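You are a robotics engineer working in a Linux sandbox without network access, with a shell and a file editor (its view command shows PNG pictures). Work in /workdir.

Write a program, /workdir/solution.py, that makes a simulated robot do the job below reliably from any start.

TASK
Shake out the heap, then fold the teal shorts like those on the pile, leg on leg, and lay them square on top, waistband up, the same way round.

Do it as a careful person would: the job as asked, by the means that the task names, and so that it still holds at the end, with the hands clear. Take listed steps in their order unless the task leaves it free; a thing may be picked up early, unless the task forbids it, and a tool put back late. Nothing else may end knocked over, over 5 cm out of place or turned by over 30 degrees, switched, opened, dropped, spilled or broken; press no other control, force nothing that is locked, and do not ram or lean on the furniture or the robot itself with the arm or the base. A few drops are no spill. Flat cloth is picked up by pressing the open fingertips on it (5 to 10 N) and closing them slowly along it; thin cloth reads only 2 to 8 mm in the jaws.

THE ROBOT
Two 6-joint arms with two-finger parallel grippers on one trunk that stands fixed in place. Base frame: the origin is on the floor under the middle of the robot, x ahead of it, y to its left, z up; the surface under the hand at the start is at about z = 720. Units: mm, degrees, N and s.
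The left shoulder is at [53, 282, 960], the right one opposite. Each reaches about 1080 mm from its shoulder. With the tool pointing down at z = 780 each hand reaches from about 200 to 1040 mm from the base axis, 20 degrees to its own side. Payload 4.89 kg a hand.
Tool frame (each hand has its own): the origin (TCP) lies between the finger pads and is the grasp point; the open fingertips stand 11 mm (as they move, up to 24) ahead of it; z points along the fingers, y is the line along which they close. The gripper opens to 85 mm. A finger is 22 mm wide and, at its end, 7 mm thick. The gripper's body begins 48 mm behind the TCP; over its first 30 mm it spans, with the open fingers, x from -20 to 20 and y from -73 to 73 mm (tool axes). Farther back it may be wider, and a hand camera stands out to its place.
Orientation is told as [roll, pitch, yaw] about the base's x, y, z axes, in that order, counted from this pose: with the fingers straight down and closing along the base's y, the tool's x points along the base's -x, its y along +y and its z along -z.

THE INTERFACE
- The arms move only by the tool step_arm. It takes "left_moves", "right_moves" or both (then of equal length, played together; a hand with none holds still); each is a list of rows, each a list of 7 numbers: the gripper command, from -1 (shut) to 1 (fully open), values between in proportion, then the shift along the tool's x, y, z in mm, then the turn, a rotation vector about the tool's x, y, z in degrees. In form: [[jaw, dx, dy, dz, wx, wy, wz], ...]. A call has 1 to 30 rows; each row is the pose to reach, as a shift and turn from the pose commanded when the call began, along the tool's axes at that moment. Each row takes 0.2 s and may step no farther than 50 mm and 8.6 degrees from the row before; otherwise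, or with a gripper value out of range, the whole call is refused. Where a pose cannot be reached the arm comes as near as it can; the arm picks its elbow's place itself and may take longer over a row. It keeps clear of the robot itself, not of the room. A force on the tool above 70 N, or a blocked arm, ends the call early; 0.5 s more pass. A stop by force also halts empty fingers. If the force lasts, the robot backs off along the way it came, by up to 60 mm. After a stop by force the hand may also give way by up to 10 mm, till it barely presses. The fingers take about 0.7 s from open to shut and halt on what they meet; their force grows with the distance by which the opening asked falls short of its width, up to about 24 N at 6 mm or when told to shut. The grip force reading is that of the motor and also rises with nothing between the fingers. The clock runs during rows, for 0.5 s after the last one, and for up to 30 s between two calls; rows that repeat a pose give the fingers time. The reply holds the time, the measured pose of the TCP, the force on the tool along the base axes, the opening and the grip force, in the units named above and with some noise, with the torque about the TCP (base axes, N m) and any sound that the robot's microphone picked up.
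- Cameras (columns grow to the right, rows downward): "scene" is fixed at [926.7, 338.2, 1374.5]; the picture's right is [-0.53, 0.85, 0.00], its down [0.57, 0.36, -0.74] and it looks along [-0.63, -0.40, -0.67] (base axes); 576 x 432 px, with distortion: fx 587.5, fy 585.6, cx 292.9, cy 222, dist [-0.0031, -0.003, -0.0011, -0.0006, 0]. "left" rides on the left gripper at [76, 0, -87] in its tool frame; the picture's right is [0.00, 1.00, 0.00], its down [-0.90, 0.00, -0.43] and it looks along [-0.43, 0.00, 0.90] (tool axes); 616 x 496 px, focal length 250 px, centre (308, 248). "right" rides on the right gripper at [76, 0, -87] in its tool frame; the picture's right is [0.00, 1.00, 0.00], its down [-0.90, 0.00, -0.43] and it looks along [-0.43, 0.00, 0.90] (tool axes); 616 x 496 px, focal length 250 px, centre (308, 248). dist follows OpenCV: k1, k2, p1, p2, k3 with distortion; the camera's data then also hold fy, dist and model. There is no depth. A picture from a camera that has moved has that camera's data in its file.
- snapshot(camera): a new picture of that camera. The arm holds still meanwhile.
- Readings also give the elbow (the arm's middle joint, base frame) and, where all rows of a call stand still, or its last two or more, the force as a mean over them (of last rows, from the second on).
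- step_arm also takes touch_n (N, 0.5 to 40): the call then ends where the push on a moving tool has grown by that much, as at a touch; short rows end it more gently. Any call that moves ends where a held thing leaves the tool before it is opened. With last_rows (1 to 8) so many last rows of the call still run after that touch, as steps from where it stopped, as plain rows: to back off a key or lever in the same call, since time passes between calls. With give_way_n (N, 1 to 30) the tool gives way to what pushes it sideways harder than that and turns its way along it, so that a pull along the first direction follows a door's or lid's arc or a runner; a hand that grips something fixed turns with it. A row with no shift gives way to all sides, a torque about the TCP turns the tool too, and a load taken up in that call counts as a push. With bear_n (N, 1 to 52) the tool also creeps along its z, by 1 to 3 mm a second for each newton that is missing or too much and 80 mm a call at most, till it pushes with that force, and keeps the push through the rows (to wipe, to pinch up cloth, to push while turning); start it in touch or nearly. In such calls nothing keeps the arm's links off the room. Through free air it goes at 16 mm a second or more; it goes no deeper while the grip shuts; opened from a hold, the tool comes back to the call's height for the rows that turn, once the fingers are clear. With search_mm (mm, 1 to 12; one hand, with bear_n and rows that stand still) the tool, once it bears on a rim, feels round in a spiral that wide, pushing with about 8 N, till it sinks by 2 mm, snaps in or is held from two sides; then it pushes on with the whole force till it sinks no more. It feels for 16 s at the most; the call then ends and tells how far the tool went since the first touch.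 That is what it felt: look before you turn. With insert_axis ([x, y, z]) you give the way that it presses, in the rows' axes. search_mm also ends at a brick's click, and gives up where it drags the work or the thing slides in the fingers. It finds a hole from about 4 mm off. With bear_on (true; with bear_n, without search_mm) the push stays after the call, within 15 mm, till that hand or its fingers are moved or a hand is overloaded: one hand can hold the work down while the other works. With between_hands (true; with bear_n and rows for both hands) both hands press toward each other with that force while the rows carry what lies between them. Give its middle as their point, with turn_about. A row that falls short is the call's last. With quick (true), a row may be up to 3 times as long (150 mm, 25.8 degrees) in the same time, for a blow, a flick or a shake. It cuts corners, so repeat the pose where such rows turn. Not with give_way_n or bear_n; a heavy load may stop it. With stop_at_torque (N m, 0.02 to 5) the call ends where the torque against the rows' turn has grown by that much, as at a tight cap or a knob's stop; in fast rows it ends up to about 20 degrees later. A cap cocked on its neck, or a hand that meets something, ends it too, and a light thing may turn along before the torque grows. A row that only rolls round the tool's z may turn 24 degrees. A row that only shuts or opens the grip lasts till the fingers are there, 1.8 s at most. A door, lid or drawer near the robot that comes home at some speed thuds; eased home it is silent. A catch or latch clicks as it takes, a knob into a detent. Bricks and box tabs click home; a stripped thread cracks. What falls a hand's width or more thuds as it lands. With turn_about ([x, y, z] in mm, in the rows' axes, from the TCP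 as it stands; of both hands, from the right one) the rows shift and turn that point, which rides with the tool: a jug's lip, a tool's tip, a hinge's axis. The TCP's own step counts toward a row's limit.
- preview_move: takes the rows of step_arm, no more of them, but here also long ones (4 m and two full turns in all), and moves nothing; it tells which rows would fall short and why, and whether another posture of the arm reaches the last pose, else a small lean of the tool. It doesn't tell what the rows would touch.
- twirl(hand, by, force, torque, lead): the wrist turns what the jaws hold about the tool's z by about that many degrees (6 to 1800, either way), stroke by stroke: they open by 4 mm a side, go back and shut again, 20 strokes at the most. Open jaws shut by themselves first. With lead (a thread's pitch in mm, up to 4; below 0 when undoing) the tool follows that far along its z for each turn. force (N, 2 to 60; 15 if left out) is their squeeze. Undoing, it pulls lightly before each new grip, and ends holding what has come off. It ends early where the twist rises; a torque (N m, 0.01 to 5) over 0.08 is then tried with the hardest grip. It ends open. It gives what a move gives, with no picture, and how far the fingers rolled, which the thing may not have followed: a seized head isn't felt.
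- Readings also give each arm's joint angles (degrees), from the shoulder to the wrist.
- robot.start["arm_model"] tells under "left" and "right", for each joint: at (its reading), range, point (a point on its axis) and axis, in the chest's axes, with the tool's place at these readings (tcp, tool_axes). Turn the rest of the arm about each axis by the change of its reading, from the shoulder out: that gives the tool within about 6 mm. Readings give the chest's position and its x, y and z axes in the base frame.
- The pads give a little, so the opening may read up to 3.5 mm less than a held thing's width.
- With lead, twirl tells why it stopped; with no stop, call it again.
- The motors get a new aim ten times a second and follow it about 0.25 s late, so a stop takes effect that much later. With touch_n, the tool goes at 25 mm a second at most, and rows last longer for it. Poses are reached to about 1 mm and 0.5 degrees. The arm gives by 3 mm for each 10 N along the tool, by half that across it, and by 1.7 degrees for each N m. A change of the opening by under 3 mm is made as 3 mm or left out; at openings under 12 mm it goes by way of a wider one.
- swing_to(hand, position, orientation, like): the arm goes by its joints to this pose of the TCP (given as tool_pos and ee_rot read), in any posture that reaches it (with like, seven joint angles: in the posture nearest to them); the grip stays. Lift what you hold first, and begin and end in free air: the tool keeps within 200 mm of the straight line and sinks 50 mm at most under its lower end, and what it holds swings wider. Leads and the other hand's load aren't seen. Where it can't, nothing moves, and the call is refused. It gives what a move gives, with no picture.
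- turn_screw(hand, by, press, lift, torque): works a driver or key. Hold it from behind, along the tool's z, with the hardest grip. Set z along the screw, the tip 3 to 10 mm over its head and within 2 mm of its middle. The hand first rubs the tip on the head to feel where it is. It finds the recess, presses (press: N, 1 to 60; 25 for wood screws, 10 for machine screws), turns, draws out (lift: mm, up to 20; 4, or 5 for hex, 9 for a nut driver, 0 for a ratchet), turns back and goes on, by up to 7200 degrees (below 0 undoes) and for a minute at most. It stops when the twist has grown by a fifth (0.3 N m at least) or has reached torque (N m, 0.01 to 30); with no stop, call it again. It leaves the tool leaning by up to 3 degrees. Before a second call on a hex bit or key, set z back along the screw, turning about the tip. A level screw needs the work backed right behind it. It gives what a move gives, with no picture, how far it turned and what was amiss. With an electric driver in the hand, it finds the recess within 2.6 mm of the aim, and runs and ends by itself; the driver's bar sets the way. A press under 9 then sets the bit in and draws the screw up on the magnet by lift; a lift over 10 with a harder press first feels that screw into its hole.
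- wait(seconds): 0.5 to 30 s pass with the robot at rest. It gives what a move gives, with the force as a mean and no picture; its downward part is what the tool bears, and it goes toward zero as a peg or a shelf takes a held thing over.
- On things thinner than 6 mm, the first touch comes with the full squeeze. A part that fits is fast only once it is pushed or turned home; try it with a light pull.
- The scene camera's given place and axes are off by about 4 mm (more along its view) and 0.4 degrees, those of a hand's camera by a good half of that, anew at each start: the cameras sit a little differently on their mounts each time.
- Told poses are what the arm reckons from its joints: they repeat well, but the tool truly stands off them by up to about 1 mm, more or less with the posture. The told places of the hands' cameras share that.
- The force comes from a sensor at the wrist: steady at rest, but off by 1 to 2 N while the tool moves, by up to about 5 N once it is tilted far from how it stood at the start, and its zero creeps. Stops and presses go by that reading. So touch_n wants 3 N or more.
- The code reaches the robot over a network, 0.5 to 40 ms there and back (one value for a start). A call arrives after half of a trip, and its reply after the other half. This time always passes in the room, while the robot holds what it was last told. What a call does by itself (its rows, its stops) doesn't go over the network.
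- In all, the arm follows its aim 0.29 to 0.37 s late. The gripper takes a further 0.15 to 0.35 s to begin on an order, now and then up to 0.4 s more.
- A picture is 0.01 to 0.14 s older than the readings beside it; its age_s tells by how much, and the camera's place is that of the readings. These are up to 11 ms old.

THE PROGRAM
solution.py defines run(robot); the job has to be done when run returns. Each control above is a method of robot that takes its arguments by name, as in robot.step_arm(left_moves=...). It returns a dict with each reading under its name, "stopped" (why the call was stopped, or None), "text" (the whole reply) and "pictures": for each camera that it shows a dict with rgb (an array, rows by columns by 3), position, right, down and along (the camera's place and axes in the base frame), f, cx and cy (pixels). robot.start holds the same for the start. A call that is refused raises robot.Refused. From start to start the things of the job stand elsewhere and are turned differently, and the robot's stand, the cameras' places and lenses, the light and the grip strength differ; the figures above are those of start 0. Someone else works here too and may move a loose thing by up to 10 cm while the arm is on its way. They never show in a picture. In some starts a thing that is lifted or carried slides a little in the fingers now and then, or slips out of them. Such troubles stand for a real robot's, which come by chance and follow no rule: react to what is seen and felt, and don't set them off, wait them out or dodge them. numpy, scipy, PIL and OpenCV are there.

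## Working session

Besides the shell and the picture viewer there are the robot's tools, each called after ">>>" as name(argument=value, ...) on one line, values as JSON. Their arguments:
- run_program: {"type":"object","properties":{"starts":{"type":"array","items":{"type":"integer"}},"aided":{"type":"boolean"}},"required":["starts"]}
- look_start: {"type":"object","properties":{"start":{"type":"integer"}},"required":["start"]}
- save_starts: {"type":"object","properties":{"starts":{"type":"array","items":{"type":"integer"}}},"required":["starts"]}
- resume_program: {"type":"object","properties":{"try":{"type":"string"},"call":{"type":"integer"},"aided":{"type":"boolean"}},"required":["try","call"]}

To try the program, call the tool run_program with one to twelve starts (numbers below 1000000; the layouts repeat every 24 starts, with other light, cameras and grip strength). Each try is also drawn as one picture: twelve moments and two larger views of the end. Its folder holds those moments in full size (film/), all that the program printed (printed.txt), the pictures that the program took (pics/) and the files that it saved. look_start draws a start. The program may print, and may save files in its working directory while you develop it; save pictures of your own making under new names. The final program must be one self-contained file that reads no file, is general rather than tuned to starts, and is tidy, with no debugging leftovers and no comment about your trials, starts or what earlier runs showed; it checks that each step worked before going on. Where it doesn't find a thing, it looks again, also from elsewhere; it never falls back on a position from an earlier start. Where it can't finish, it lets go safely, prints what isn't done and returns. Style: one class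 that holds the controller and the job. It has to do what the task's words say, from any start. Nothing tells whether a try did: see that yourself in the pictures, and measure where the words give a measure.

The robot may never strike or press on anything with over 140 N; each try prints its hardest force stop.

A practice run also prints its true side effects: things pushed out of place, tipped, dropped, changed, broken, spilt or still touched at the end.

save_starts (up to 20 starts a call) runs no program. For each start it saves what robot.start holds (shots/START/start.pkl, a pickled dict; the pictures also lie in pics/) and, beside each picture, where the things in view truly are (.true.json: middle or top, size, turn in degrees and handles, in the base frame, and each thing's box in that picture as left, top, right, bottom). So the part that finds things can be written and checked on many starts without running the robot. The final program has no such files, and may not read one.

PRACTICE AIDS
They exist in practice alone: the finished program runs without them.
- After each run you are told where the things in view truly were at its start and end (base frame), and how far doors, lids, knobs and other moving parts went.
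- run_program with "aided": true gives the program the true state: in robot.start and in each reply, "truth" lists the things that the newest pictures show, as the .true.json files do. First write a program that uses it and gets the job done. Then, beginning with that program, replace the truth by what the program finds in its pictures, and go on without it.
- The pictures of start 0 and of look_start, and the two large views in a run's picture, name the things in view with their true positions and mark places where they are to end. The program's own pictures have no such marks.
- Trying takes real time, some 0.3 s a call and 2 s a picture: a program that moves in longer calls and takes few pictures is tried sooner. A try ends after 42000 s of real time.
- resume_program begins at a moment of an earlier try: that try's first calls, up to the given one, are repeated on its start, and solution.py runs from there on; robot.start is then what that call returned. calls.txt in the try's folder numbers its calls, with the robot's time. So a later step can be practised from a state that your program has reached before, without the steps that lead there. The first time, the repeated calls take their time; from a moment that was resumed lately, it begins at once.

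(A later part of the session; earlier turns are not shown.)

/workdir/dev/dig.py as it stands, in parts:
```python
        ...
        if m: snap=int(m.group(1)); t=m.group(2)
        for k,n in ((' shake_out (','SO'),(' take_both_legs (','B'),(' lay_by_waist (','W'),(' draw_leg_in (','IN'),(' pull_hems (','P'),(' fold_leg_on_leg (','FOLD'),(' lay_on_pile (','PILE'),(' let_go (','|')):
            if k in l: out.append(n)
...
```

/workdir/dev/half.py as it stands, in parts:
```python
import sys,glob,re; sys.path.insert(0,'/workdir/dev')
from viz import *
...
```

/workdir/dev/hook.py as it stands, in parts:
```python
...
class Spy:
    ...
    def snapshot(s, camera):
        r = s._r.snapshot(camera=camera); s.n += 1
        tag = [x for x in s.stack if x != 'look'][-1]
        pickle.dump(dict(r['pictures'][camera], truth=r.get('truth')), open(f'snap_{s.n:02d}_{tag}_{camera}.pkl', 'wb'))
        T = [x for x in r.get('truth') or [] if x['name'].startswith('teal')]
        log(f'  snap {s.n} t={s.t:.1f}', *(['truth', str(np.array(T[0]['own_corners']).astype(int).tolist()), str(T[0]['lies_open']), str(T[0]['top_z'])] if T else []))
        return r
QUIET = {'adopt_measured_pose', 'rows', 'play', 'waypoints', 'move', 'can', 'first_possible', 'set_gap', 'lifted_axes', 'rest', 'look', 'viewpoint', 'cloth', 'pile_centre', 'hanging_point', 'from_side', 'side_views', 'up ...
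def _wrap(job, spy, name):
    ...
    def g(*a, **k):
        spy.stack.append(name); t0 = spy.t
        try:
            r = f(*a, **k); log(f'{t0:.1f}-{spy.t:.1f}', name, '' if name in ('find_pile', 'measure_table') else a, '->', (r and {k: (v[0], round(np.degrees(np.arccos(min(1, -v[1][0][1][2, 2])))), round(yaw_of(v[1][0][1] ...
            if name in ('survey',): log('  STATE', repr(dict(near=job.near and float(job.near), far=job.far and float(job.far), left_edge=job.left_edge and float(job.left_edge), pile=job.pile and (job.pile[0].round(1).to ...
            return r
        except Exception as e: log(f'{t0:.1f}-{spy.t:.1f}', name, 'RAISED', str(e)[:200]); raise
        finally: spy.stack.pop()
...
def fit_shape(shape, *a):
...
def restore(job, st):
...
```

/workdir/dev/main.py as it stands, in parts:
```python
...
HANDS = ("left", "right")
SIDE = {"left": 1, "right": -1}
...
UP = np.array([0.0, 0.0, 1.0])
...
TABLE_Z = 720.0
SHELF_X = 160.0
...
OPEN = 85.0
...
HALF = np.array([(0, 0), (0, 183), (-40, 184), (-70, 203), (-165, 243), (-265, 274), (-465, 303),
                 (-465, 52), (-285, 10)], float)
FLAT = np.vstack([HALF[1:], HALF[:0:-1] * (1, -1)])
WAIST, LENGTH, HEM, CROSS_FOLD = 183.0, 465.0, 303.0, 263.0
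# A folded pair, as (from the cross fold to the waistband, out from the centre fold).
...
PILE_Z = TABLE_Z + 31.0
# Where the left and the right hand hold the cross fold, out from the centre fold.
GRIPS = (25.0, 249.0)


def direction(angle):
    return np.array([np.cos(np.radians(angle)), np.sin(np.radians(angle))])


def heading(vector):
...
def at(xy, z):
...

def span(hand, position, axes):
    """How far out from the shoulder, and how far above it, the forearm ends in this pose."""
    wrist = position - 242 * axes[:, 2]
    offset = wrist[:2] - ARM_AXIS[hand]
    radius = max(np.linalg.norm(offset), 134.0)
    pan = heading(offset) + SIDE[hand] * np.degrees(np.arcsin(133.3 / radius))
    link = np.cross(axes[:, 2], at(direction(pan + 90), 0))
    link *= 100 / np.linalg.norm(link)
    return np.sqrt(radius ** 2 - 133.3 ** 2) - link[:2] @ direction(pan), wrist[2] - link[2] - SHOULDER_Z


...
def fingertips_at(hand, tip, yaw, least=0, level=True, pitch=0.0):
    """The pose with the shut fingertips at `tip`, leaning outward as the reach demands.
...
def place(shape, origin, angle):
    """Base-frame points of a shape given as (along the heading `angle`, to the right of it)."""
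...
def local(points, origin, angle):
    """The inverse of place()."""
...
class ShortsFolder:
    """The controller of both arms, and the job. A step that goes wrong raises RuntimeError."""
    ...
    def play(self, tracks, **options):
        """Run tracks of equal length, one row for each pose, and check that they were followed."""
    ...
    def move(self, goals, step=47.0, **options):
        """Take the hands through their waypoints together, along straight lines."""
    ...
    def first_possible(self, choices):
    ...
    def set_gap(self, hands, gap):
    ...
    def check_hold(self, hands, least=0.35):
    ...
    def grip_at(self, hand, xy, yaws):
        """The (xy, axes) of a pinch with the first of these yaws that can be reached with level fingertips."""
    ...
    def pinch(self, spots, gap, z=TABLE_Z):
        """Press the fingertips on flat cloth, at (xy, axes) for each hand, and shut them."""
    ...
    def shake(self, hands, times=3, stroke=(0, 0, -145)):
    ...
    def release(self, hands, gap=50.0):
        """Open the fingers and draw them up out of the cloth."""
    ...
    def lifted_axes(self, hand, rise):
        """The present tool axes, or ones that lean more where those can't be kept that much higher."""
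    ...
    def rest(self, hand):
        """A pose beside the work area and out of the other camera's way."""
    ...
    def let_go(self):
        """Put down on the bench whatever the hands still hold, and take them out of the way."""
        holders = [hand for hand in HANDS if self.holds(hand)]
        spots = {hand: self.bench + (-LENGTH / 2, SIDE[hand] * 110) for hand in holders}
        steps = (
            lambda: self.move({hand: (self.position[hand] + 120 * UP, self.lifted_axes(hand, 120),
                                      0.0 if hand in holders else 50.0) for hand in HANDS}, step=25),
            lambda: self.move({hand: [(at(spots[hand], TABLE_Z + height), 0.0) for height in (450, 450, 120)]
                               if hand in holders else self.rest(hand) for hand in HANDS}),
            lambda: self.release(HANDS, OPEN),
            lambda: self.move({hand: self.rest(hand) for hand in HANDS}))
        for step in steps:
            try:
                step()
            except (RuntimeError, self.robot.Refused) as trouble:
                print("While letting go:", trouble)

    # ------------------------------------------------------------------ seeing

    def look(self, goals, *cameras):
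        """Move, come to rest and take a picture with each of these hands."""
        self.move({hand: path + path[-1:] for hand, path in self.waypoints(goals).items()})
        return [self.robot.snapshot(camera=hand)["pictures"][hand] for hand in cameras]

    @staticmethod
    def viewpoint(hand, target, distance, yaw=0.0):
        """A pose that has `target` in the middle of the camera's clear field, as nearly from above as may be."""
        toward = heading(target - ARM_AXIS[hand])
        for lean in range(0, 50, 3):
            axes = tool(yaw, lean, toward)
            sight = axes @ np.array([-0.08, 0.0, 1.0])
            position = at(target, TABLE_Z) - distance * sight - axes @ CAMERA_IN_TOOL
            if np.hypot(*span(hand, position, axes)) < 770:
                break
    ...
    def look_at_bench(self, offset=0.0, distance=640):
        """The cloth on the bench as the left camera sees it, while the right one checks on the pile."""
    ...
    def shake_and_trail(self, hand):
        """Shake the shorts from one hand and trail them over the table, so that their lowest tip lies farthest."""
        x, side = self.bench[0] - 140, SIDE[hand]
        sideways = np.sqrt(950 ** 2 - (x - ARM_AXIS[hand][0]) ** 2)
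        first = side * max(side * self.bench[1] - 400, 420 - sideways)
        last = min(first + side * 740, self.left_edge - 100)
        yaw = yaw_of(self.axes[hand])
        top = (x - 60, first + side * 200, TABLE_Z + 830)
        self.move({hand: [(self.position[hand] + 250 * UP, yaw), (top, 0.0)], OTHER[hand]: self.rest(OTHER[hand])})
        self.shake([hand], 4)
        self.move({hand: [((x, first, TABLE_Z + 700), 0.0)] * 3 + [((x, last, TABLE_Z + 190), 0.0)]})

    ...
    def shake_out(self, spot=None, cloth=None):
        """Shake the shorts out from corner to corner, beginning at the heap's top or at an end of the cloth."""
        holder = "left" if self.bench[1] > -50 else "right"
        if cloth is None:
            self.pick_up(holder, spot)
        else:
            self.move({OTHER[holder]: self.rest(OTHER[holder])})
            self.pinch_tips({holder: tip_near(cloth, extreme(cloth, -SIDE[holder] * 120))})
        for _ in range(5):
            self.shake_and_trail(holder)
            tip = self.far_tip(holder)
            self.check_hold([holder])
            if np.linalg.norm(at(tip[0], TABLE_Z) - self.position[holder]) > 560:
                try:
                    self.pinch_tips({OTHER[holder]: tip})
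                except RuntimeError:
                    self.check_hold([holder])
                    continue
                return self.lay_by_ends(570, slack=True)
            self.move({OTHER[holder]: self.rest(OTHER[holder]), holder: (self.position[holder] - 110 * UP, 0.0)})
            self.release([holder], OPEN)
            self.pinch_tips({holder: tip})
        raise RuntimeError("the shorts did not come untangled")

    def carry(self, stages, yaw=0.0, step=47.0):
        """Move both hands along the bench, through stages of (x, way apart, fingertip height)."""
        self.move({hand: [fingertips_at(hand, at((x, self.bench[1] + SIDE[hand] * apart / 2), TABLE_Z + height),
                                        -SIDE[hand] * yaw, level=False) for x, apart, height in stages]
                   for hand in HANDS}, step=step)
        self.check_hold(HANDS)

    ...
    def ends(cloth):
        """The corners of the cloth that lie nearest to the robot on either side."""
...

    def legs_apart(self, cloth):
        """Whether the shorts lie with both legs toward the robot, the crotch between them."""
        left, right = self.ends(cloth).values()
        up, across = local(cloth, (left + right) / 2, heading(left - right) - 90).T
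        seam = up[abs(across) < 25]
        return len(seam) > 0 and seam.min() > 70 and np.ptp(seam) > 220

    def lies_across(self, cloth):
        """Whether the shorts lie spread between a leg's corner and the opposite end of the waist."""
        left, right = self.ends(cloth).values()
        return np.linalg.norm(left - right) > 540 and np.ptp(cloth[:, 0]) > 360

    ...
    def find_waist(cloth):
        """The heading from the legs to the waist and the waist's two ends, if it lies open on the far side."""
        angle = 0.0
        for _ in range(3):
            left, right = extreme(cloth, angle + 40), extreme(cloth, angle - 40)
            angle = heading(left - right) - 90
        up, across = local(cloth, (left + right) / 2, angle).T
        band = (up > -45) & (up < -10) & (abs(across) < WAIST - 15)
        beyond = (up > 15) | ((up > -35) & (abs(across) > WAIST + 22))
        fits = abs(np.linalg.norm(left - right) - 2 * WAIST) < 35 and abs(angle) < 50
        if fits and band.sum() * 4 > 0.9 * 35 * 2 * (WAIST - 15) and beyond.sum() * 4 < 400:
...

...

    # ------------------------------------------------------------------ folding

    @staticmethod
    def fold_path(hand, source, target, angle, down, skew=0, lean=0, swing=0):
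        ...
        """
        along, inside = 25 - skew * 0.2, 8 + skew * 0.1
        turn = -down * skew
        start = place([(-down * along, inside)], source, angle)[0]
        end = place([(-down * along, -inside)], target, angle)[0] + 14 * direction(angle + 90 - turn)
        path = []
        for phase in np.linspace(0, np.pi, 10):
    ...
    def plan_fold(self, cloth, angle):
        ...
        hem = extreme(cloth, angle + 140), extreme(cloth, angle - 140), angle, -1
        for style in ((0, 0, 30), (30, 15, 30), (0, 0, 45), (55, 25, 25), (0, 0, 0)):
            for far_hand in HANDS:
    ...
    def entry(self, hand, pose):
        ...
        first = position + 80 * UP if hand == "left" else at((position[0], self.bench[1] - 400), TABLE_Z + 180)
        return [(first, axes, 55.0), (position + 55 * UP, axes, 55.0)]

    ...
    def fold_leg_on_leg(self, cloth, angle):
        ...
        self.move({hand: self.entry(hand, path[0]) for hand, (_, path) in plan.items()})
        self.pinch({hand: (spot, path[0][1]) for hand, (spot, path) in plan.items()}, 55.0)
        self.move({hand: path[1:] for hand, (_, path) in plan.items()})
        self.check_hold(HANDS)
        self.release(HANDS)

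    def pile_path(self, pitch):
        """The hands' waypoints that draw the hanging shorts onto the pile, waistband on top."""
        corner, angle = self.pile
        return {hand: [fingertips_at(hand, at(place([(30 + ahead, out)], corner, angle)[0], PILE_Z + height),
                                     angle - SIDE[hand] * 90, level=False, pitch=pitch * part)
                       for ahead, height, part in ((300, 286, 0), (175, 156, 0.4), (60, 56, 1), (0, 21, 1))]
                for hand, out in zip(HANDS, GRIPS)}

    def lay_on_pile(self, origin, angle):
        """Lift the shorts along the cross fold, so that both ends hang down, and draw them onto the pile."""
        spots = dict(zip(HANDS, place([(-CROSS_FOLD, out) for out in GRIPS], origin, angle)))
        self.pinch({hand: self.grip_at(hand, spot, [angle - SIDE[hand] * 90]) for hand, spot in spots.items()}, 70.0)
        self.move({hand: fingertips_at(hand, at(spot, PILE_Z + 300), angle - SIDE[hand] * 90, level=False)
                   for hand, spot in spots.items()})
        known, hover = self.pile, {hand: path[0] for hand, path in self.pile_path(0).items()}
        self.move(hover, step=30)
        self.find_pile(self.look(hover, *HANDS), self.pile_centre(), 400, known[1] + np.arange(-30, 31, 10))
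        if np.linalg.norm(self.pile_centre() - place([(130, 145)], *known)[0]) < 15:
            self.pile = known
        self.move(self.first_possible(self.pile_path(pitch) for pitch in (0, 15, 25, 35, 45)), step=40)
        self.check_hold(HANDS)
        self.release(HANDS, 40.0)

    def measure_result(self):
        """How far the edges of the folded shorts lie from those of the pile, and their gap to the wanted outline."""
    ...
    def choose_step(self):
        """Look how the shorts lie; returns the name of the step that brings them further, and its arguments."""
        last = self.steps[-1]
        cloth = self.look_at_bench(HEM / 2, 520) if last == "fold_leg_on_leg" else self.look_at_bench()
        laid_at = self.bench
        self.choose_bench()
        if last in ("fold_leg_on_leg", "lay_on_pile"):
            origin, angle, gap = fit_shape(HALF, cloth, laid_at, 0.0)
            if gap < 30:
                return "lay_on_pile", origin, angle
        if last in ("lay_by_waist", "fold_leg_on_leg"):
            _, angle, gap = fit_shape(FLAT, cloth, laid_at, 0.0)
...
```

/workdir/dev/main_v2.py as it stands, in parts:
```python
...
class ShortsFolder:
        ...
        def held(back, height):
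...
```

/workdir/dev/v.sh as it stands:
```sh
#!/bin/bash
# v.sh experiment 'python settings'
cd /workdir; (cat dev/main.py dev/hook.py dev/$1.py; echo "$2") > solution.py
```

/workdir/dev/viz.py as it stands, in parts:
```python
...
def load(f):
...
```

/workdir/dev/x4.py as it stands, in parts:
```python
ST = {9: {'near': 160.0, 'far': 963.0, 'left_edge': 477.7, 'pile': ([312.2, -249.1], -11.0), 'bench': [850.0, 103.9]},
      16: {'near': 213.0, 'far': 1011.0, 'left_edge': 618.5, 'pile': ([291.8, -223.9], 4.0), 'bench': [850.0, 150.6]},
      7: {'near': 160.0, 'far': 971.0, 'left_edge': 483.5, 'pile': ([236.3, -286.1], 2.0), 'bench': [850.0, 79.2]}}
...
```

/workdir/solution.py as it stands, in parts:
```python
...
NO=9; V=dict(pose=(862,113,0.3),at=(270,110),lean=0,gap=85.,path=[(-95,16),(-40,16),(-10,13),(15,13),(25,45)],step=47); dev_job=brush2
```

View /workdir/pics/m.png

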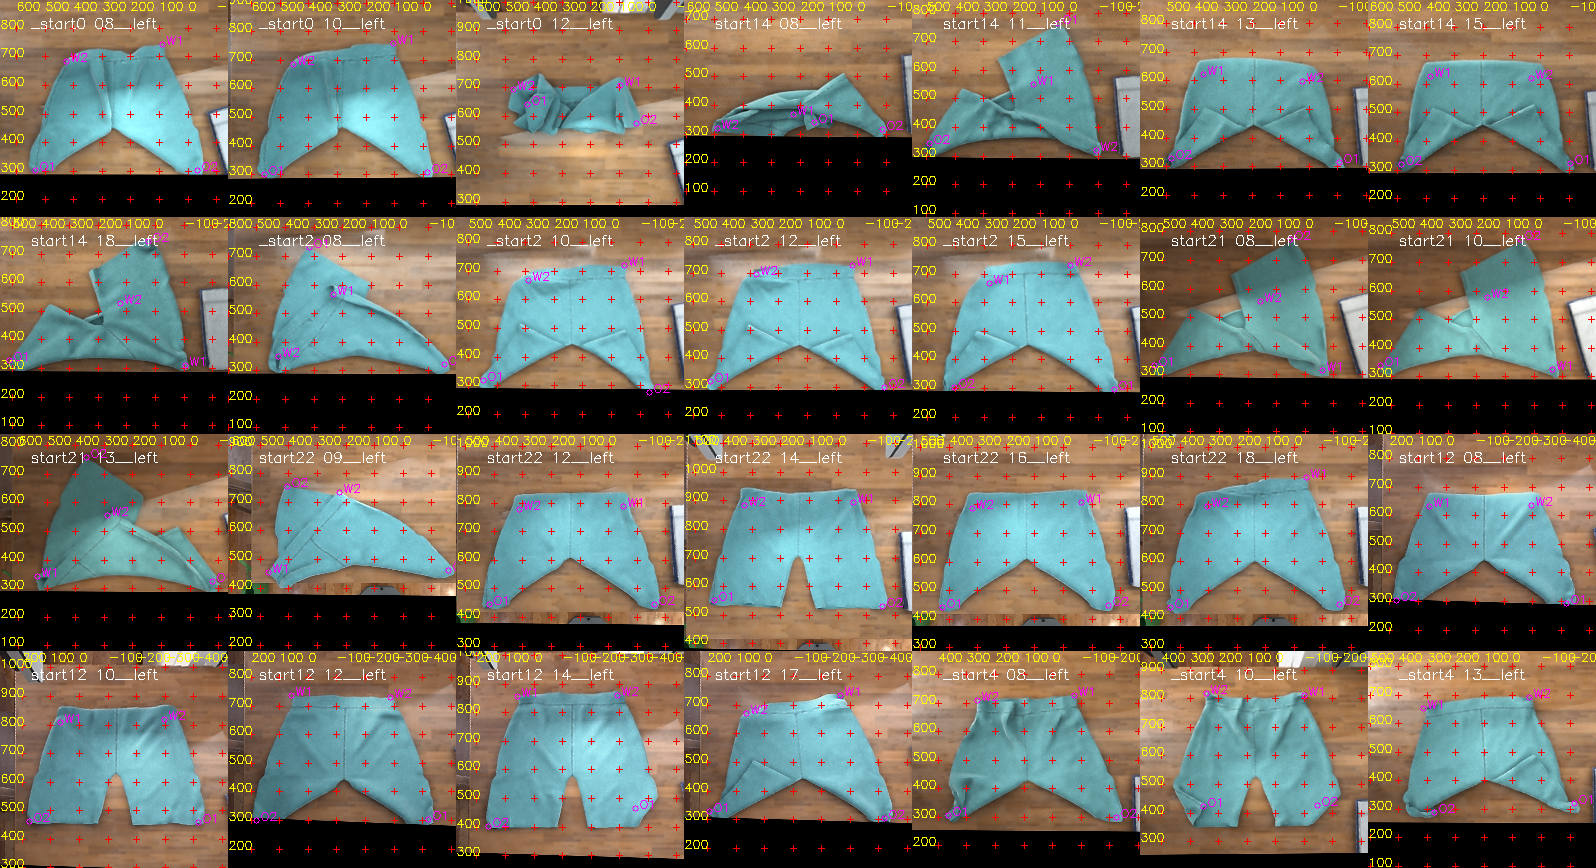

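```bash
cd /workdir; cat > dev/ed.py <<'EOF'
s=open('/workdir/dev/main.py').read()
def rep(a,b,n=1):
    global s
    assert s.count(a)==n,(a,s.count(a)); s=s.replace(a,b)
def between(a,b,new):
    global s
    i=s.index(a); j=s.index(b,i); s=s[:i]+new+s[j:]
def save(): open('/workdir/dev/main.py','w').write(s)
EOF
python3 - <<'EOF'
import sys; sys.path.insert(0,'dev')
from ed import *
rep("WAIST, LENGTH, HEM, CROSS_FOLD = 183.0, 465.0, 303.0, 263.0","WAIST, LENGTH, HEM, CROTCH, CROSS_FOLD = 183.0, 465.0, 303.0, 285.0, 250.0")
rep("GRIPS = (25.0, 249.0)","GRIPS = (25.0, 245.0)")
rep('''def direction(angle):''','''def side_seam(down):
    """How far out from the centre seam the side edge lies, this far below the waist."""
    return np.interp(down, -HALF[1:7, 0], HALF[1:7, 1])


def direction(angle):''')
between('        steps = (\n','        for step in steps','''        ways_out = [{hand: (self.position[hand] + (x, SIDE[hand] * y, z), self.lifted_axes(hand, z),
                            0.0 if hand in holders else 50.0) for hand in HANDS}
                    for x, y, z in ((0, 0, 120), (120, 0, 80), (60, 80, 80), (-80, 0, 80))]
        steps = (
            lambda: self.move(self.first_possible(ways_out), step=25),
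            lambda: self.move({hand: [(at(spots[hand], TABLE_Z + height), 0.0) for height in (450, 450, 120)]
                               if hand in holders else self.rest(hand) for hand in HANDS}),
            lambda: self.release(HANDS, OPEN),
            lambda: self.move({hand: self.rest(hand) for hand in HANDS}))
''')
rep('''        first = side * max(side * self.bench[1] - 400, 420 - sideways)
''','''        first = min(side * max(side * self.bench[1] - 400, 420 - sideways), self.left_edge - 60)
''')
between('    def carry(self','    @staticmethod\n    def ends','''    def held(self, stages, yaw=0.0):
        """Waypoints of both hands along the bench, for stages of (x, way apart, fingertip height)."""
        return {hand: [fingertips_at(hand, at((x, self.bench[1] + SIDE[hand] * apart / 2), TABLE_Z + height),
                                     -SIDE[hand] * yaw, level=False) for x, apart, height in stages]
                for hand in HANDS}

    def carry(self, goals, step=47.0):
        self.move(goals, step)
        self.check_hold(goals)

    def lay_by_ends(self, width, tangled):
        """Shake the shorts between both hands and draw them toward the robot, meeting the table at a slant."""
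        end = max(self.near + 45, 320)
        start = min(end + 580, self.bench[0] + 100, self.far - 55)
        self.carry({hand: (self.position[hand] + 100 * UP, self.lifted_axes(hand, 100)) for hand in HANDS})
        if tangled:
            self.carry(self.held([(end + 180, 300, 716)]))
            self.shake(HANDS, 3, (100, 0, -105))
        self.carry(self.held([(end + 260, width if tangled else width - 120, 640)]))
        self.shake(HANDS)
        height = 520 if tangled else 495
        self.carry(self.held([(start - 150, width, 560), (start, width, height), (start - 170, width, 410),
                              (end + 110, width, 110), (end, width, 22)]))
        self.release(HANDS)

''')
between('    def legs_apart(self','    def lies_across','''    def legs_apart(self, cloth):
        """Whether the shorts lie with both legs toward the robot: alike on both sides, the crotch between them."""
        left, right = self.ends(cloth).values()
        points = local(cloth, (left + right) / 2, heading(left - right) - 90)
        seam = points[abs(points[:, 1]) < 25, 0]
        mirrored = cKDTree(points).query(points * (1, -1), distance_upper_bound=25)[0] < 25
        return len(seam) > 0 and seam.min() > 70 and np.ptp(seam) > 200 and mirrored.mean() > 0.92

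''')
rep("return self.lay_by_ends(570, slack=True)","return self.lay_by_ends(570, True)")
rep("np.ptp(cloth[:, 0]) > 360","np.ptp(cloth[:, 0]) > 380")
between('        band = (up > -45)','    # ------------------------------------------------------------------ folding','''        band = (up > -60) & (up < -25) & (abs(across) < WAIST - 25)
        beyond = (up > 15) | ((up > -35) & (abs(across) > WAIST + 22))
        crotch = max(up[abs(across - out) < 2].min(initial=0) for out in range(-40, 41, 4))
        fits = abs(np.linalg.norm(left - right) - 2 * WAIST) < 35 and abs(angle) < 50 and crotch < 25 - CROTCH
        if fits and band.sum() * 4 > 0.9 * 35 * 2 * (WAIST - 25) and beyond.sum() * 4 < 400:
            return angle, {"left": left, "right": right}

    def lay_by_waist(self, angle, corners):
        """Lift the shorts by both ends of the waistband, shake them and draw them away from the robot."""
        self.pinch({hand: self.grip_at(hand, place([(-9, SIDE[hand] * 17)], corners[hand], angle)[0],
                                       angle - SIDE[hand] * np.array([90, 70, 50])) for hand in HANDS}, 50.0)
        width = np.linalg.norm(corners["left"] - corners["right"]) - 36
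        x, end = (corners["left"][0] + corners["right"][0]) / 2, self.bench[0] - 9
        self.carry(self.held([(x - 70, width, 200), (end - 290, width, 640)], 90))
        self.shake(HANDS)
        starts = max(end - LENGTH - 210, SHELF_X + 45) + np.arange(0, 200, 25)
        self.carry(self.first_possible(
            self.held([(start + 60, width, 520), (start, width, 500), (start, width, 495), (start + 150, width, 420),
                       (min(start + 440, end - 60), width, 100), (end, width, 20)], 90) for start in starts), 40)
        self.release(HANDS)

''')
rep('''        along, inside = 25 - skew * 0.2, 8 + skew * 0.1
        turn = -down * skew
        start = place([(-down * along, inside)], source, angle)[0]
        end = place([(-down * along, -inside)], target, angle)[0] + 14 * direction(angle + 90 - turn)
''','''        along, inside = 24 - skew * 0.2, 2 + skew * 0.12
        turn = -down * skew
        start = place([(-down * along, inside)], source, angle)[0]
        end = place([(-down * (along - 3), -inside)], target, angle)[0] + 15 * direction(angle + 90 - turn)
''')
rep('''for style in ((0, 0, 30), (30, 15, 30), (0, 0, 45), (55, 25, 25), (0, 0, 0)):''','''for style in ((0, 0, 30), (0, 15, 30), (0, 0, 45), (30, 15, 30), (55, 25, 25), (0, 0, 0)):''')
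rep('''        return [(first, axes, 55.0), (position + 55 * UP, axes, 55.0)]''','''        return [(first, axes, 46.0), (position + 55 * UP, axes, 46.0)]''')
rep('''for hand, (spot, path) in plan.items()}, 55.0)
        self.move({hand: path[1:] for hand, (_, path) in plan.items()})
        self.check_hold(HANDS)
        self.release(HANDS)
''','''for hand, (spot, path) in plan.items()}, 46.0)
        self.carry({hand: path[1:] for hand, (_, path) in plan.items()})
        self.release(HANDS)

    def smooth_edge(self, origin, angle):
        """Stroke the upper leg's side edge outward, where it may have rolled back, while the left hand holds the fold."""
        def pose(hand, down, out, height):
            tip = at(place([(-down, out)], origin, angle)[0], TABLE_Z + height)
            axes = fingertips_at(hand, tip, angle - SIDE[hand] * 90, 15)[1]
            return tip - 11 * axes[:, 2], axes, OPEN

        for down in (270, 110):
            edge = side_seam(down)
            first = max(edge - 100, 130)
            self.move({"left": [pose("left", down, 22, 60), pose("left", down, 22, 8)],
                       "right": [pose("right", down, first, 60), pose("right", down, first, 22)]})
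            self.play({"left": [(self.position["left"], self.axes["left"], OPEN)] * 3}, bear_n=6, bear_on=True)
            self.move({"right": [pose("right", down, out, height)
                                 for out, height in ((first, 12), (edge + 12, 12), (edge + 20, 60))]}, step=30)
            self.move({"left": pose("left", down, 22, 60)})

    # ------------------------------------------------------------------ onto the pile
''')
between('    def pile_path(self','    def lay_on_pile','''    def pile_path(self, pitch):
        """The hands' waypoints that draw the hanging shorts onto the pile, waistband on top, and then draw back."""
        corner, angle = self.pile
        paths = {}
        for hand, out in zip(HANDS, GRIPS):
            path = [fingertips_at(hand, at(place([(28 + ahead, out)], corner, angle)[0], PILE_Z + height),
                                  angle - SIDE[hand] * 90, level=False, pitch=pitch * part)
                    for ahead, height, part in ((300, 286, 0), (175, 156, 0.4), (60, 56, 1), (0, 21, 1))]
            position, axes = path[-1]
            back = position - 30 * axes[:, 2] + 25 * UP
            paths[hand] = path + [(back, axes), (back + (130, 0, 60), axes)]
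        return paths

''')
rep('''        self.move(self.first_possible(self.pile_path(pitch) for pitch in (0, 15, 25, 35, 45)), step=40)
        self.check_hold(HANDS)
        self.release(HANDS, 40.0)
''','''        paths = self.first_possible(self.pile_path(pitch) for pitch in (0, 15, 25, 35, 45, 55))
        self.carry({hand: path[:-2] for hand, path in paths.items()}, 40)
        self.set_gap(HANDS, 40.0)
        self.move({hand: path[-2:] for hand, path in paths.items()})
''')
rep('''        self.move(hover, step=30)
''','''        self.carry(hover, 30)
''')
rep('''        cloth = self.look_at_bench(HEM / 2, 520) if last == "fold_leg_on_leg" else self.look_at_bench()
''','''        halved = last in ("fold_leg_on_leg", "smooth_edge", "lay_on_pile")
        cloth = self.look_at_bench(HEM / 2, 520) if halved else self.look_at_bench()
''')
rep('''        if last in ("fold_leg_on_leg", "lay_on_pile"):
            origin, angle, gap = fit_shape(HALF, cloth, laid_at, 0.0)
            if gap < 30:
                return "lay_on_pile", origin, angle
''','''        if halved:
            origin, angle, gap = fit_shape(HALF, cloth, laid_at, 0.0)
            if gap < 30:
                return "smooth_edge" if last == "fold_leg_on_leg" else "lay_on_pile", origin, angle
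''')
save()
h=open('dev/hook.py').read()
h=h.replace("'choose_step'}","'choose_step', 'held'}").replace("*(['w', [job.reading","*(['PILE', job.pile] if name == 'measure_result' else []), *(['w', [job.reading")
open('dev/hook.py','w').write(h)
d=open('dev/dig.py').read().replace("(' pull_hems (','P')","(' smooth_edge (','SM')"); open('dev/dig.py','w').write(d)
EOF
cat > dev/cls.py <<'EOF'
import sys,glob,re; sys.path.insert(0,'/workdir/dev')
from viz import *
import main as M
J=M.ShortsFolder.__new__(M.ShortsFolder); J.near,J.far,J.left_edge=160,1300,1000
for f in sys.argv[1:]:
    p=load(f); J.bench=np.array([800,p['position'][1]]); c=J.cloth(p)
    T=[t for t in p['truth'] if t['name'].startswith('teal')][0]; K=np.array(T['own_corners'])[:,:2]
    l,r=J.ends(c).values(); P=M.local(c,(l+r)/2,M.heading(l-r)-90); m=(M.cKDTree(P).query(P*(1,-1))[0]<25).mean()
    w=J.find_waist(c); hem=np.linalg.norm(K[0]-K[1])>470 and abs(K[0,0]-K[1,0])<130 and K[:2,0].max()<K[2:,0].min()
    err=w and [int(np.linalg.norm(K[2:]-q,axis=1).min()) for q in w[1].values()]
    print(f[5:-10].replace('start','').replace('/snap',''),'hem' if hem else '---',f'{m:.2f}','L' if J.legs_apart(c) else '-','X' if J.lies_across(c) else '-',err or '',end=' | ')
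EOF
python3 dev/cls.py runs/02[02]_*/snap_*__left.pkl | sed 's/ | /\n/g' | awk '!($2=="---" && $3<0.8 && $4=="-" && $5=="-")' | cut -c1-40 | pr -4 -t -w 150
```

```text
020_1_08 --- 0.93 - -		     020_2_14 hem 1.00 L X [11, 8]	  022_12_12 hem 1.00 L X [11, 3]       022_21_15 hem 1.00 L X [11, 4]
020_1_10 --- 0.86 - -		     020_2_16 hem 0.99 L X [16, 5]	  022_12_14 hem 0.93 - X [9, 13]       022_21_17 hem 1.00 L X [10, 9]
020_1_14 --- 0.81 - -		     020_4_08 --- 0.67 - X		  022_12_17 hem 0.99 L X	       022_22_09 --- 0.81 - -
020_1_16 --- 0.78 - X		     020_4_10 hem 1.00 L X		  022_12_19 --- 0.90 - -	       022_22_12 hem 1.00 L X
020_11_08 --- 0.65 - X		     020_4_12 hem 1.00 L X [5, 0]	  022_14_08 --- 0.89 - -	       022_22_14 hem 1.00 L X
020_11_10 hem 1.00 L X [4, 2]	     020_5_09 --- 0.77 - X		  022_14_11 --- 0.74 - X	       022_22_16 hem 1.00 L X
020_11_12 hem 1.00 L X [7, 2]	     020_5_11 hem 1.00 L X [8, 9]	  022_14_13 hem 1.00 L -	       022_22_18 hem 0.99 L X
020_11_14 hem 1.00 L X [3, 3]	     020_6_08 --- 1.00 - -		  022_14_15 hem 1.00 L X	       022_22_20 hem 0.99 - X
020_11_16 hem 1.00 L X [3, 3]	     020_6_10 --- 0.92 - -		  022_14_18 --- 0.71 - X	       022_3_08 --- 0.83 - -
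020_14_08 --- 0.85 - -		     020_6_12 --- 0.94 - -		  022_14_20 hem 0.99 L X	       022_3_10 hem 0.99 L X
020_14_12 --- 0.88 - -		     020_6_14 --- 0.99 - -		  022_16_08 --- 0.74 - X	       022_3_12 --- 1.00 - -
020_14_14 --- 0.91 - -		     020_7_08 hem 0.84 - -		  022_16_10 hem 1.00 L X [3, 3]	       022_3_17 hem 1.00 L X [1, 7]
020_14_16 --- 0.85 - -		     020_7_12 hem 1.00 L X [13, 13]	  022_16_12 hem 1.00 L X [8, 2]	       022_3_19 --- 0.99 - -
020_14_18 --- 0.90 - -		     020_7_14 hem 1.00 L X [13, 6]	  022_18_08 hem 0.98 L X	       022_4_08 hem 0.98 L X [6, 2]
020_15_08 hem 0.72 - X		     020_7_16 hem 1.00 L X [2, 9]	  022_18_10 hem 0.98 L X [4, 2]	       022_4_10 --- 0.95 - - [3, 5]
020_15_10 --- 0.66 - X		     020_7_18 hem 0.98 L X [5, 2]	  022_18_12 --- 0.95 - -	       022_4_13 hem 0.92 L X [8, 4]
020_15_12 hem 1.00 L X [6, 6]	     020_8_08 hem 1.00 L X [7, 5]	  022_18_17 hem 0.94 L X [2, 1]	       022_4_15 hem 1.00 L X [11, 3]
020_15_14 hem 1.00 L X [6, 14]	     020_9_08 --- 0.95 - -		  022_18_19 --- 1.00 - -	       022_4_21 --- 0.98 - -
020_15_16 hem 1.00 L X [3, 8]	     020_9_12 hem 0.85 - X [9, 6]	  022_2_08 --- 0.70 - X		       022_7_08 --- 0.66 - X
020_15_18 hem 1.00 L X [7, 11]	     020_9_14 --- 1.00 L - [14, 6]	  022_2_10 hem 0.99 L X		       022_7_10 hem 0.99 L X [3, 5]
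020_16_08 hem 0.99 L X [6, 4]	     022_0_08 hem 1.00 L X		  022_2_12 hem 1.00 L X		       022_7_12 hem 1.00 L X [1, 8]
020_16_10 hem 0.99 L - [4, 5]	     022_0_10 hem 0.99 L X		  022_2_15 hem 1.00 L X		       022_7_18 --- 0.98 - -
020_16_12 hem 1.00 L X [5, 5]	     022_0_12 --- 0.98 - -		  022_2_17 hem 1.00 L X [6, 16]	       022_7_21 --- 0.98 - -
020_16_14 hem 0.99 - - [7, 2]	     022_0_15 hem 1.00 L X [9, 8]	  022_2_19 hem 1.00 L X [6, 16]	       022_9_08 --- 0.69 - X
020_2_08 --- 0.68 - X		     022_0_17 hem 1.00 L X [6, 13]	  022_21_08 --- 0.68 - X	       022_9_10 hem 0.97 L X [3, 7]
020_2_10 hem 1.00 L X [4, 2]	     022_12_08 hem 1.00 L X		  022_21_10 --- 0.70 - X	       022_9_12 hem 1.00 L X [6, 7]
020_2_12 hem 1.00 L X [22, 5]	     022_12_10 hem 1.00 L X		  022_21_13 --- 0.75 - X	       022_9_14 --- 0.81 - -
```

```bash
cd /workdir; sed -i 's/mirrored.mean() > 0.92/mirrored.mean() > 0.84/' dev/main.py; cat dev/main.py dev/hook.py > solution.py; python3 dev/mock.py 0 4 12 18 22 2>&1 | cut -c1-330; cat >> dev/x4.py <<'EOF'
def end_job(job):
    restore(job, ST[NO]); job.steps = ['shake_out', 'fold_leg_on_leg']
    for _ in range(2):
        name, *a = job.choose_step(); job.steps.append(name); getattr(job, name)(*a)
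    job.measure_result()
EOF
dev/v.sh x4 "NO=9; dev_job=end_job"
```

```text
0 half 156 71 [850. 275.]
4 half 147 64 [830.  80.]
12 half 148 64 [ 850. -114.]
18 half 157 70 [792. 424.]
Trying again: the arms can't reach the place
Trying again: the arms can't reach the place
Trying again: the arms can't reach the place
Trying again: the arms can't reach the place
Trying again: the arms can't reach the place
Trying again: the arms can't reach the place
Trying again: the arms can't reach the place
EXC time cap
22 half 301 133 [944. 143.]
```

>>> resume_program(try="031_start9", call=72, aided=true)

```text
start 9: the program ran to its end; ended at 189 s after 10 calls; force stops 1, the hardest at 86 N; side effects: wj shorts is still touched; picture: runs/036_start9/film.png
truly, at the start (base frame, mm): teal shorts middle [534.0, -93.0, 752.0], its own corners (two of the hem, then the upper outer ends) [[554.0, -47.0, 721.0], [443.0, -34.0, 721.0], [404.0, -143.0, 725.0], [535.0, -192.0, 723.0]], the middle of its top edge [452.0, -102.0, 721.0], 18% lying open; folded grey shorts middle [417.0, -421.0, 744.0], turned -101.0 degrees; folded blue shorts middle [409.0, -416.0, 728.0], turned -102.0 degrees
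truly, at the end (base frame, mm): teal shorts middle [639.0, -46.0, 727.0], its own corners (two of the hem, then the upper outer ends) [[394.0, -187.0, 738.0], [409.0, -176.0, 727.0], [871.0, -87.0, 722.0], [848.0, -110.0, 743.0]], the middle of its top edge [862.0, 65.0, 748.0], 46% lying open
EXC stopped in row 7 (right hand): the force on the tool passed its limit at 86 N (the readings are from
```

```bash
cd /workdir; cut -c1-170 runs/036*/log.txt | grep -v "find_pile"; sed -i 's/PILE \\(\\\[/PILE \\(\\[/' dev/fin.py; python3 dev/half.py 1.45 runs/036_start9/snap_03*.pkl; cp pics/m.png pics/m1.png; python3 dev/fin.py 1 0.985 runs/036*; python3 -c "
import cv2,numpy as np
a,b=cv2.imread('pics/m1.png'),cv2.imread('pics/m.png'); h=min(len(a),len(b)); cv2.imwrite('pics/m.png',np.hstack([a[:h],b[:h]]))"
```

```text
  snap 1 t=176.4 truth [[408, -179, 747], [418, -176, 727], [874, -66, 723], [842, -51, 755]] 0.46 767.0
  snap 2 t=176.4 truth [[408, -179, 747], [418, -176, 727], [874, -66, 723], [842, -51, 755]] 0.46 767.0
  fit HALF ([862, 112], 0.22, 17)
  bear l [592, 93, 736] F[0, 1, 2] w85.2
  bear l [752, 91, 737] F[-1, 1, 6] w85.5
  !! smooth_edge stopped in row 7 (right hand): the force on the tool passed its limit at 86 N (the readings are from after the stop); the commanded pose is now the measu
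176.4-189.4 smooth_edge RAISED stopped in row 7 (right hand): the force on the tool passed its limit at 86 N (the readings are from after the stop); the commanded pose is
Traceback (most recent call last):
  File "solution.py", line 925, in run
    try: dev_job(job)
         ~~~~~~~^^^^^
  File "solution.py", line 1013, in end_job
    name, *a = job.choose_step(); job.steps.append(name); getattr(job, name)(*a)
                                                          ~~~~~~~~~~~~~~~~~~^^^^
  File "solution.py", line 909, in g
  File "solution.py", line 779, in smooth_edge
    self.move({"right": [pose("right", down, out, height)
    ~~~~~~~~~^^^^^^^^^^^^^^^^^^^^^^^^^^^^^^^^^^^^^^^^^^^^
  File "solution.py", line 309, in move
    self.play(tracks, **options)
    ~~~~~~~~~^^^^^^^^^^^^^^^^^^^
  File "solution.py", line 273, in play
    raise RuntimeError(stopped)
RuntimeError: stopped in row 7 (right hand): the force on the tool passed its limit at 86 N (the readings are from after the stop); the commanded pose is now the measured
Traceback (most recent call last):
  File "/workdir/dev/half.py", line 6, in <module>
    f=d if d.endswith('.pkl') else sorted(glob.glob(d+'/snap_*left.pkl'))[-1]; p=load(f); T=[t for t in p['truth'] if t['name'].startswith('teal')][0]; c=T['centre']
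                                                                                 ~~~~^^^
  File "/workdir/dev/viz.py", line 3, in load
    if f.endswith('.pkl'): return pickle.load(open(f,'rb'))
                                              ~~~~^^^^^^^^
FileNotFoundError: [Errno 2] No such file or directory: 'runs/036_start9/snap_03*.pkl'
Traceback (most recent call last):
  File "/workdir/dev/fin.py", line 19, in <module>
    cv2.imwrite('/workdir/pics/m.png',np.vstack([np.hstack(ims[i:i+cols]) for i in range(0,len(ims),cols)]))
                                      ~~~~~~~~~^^^^^^^^^^^^^^^^^^^^^^^^^^^^^^^^^^^^^^^^^^^^^^^^^^^^^^^^^^^^
ValueError: need at least one array to concatenate
```

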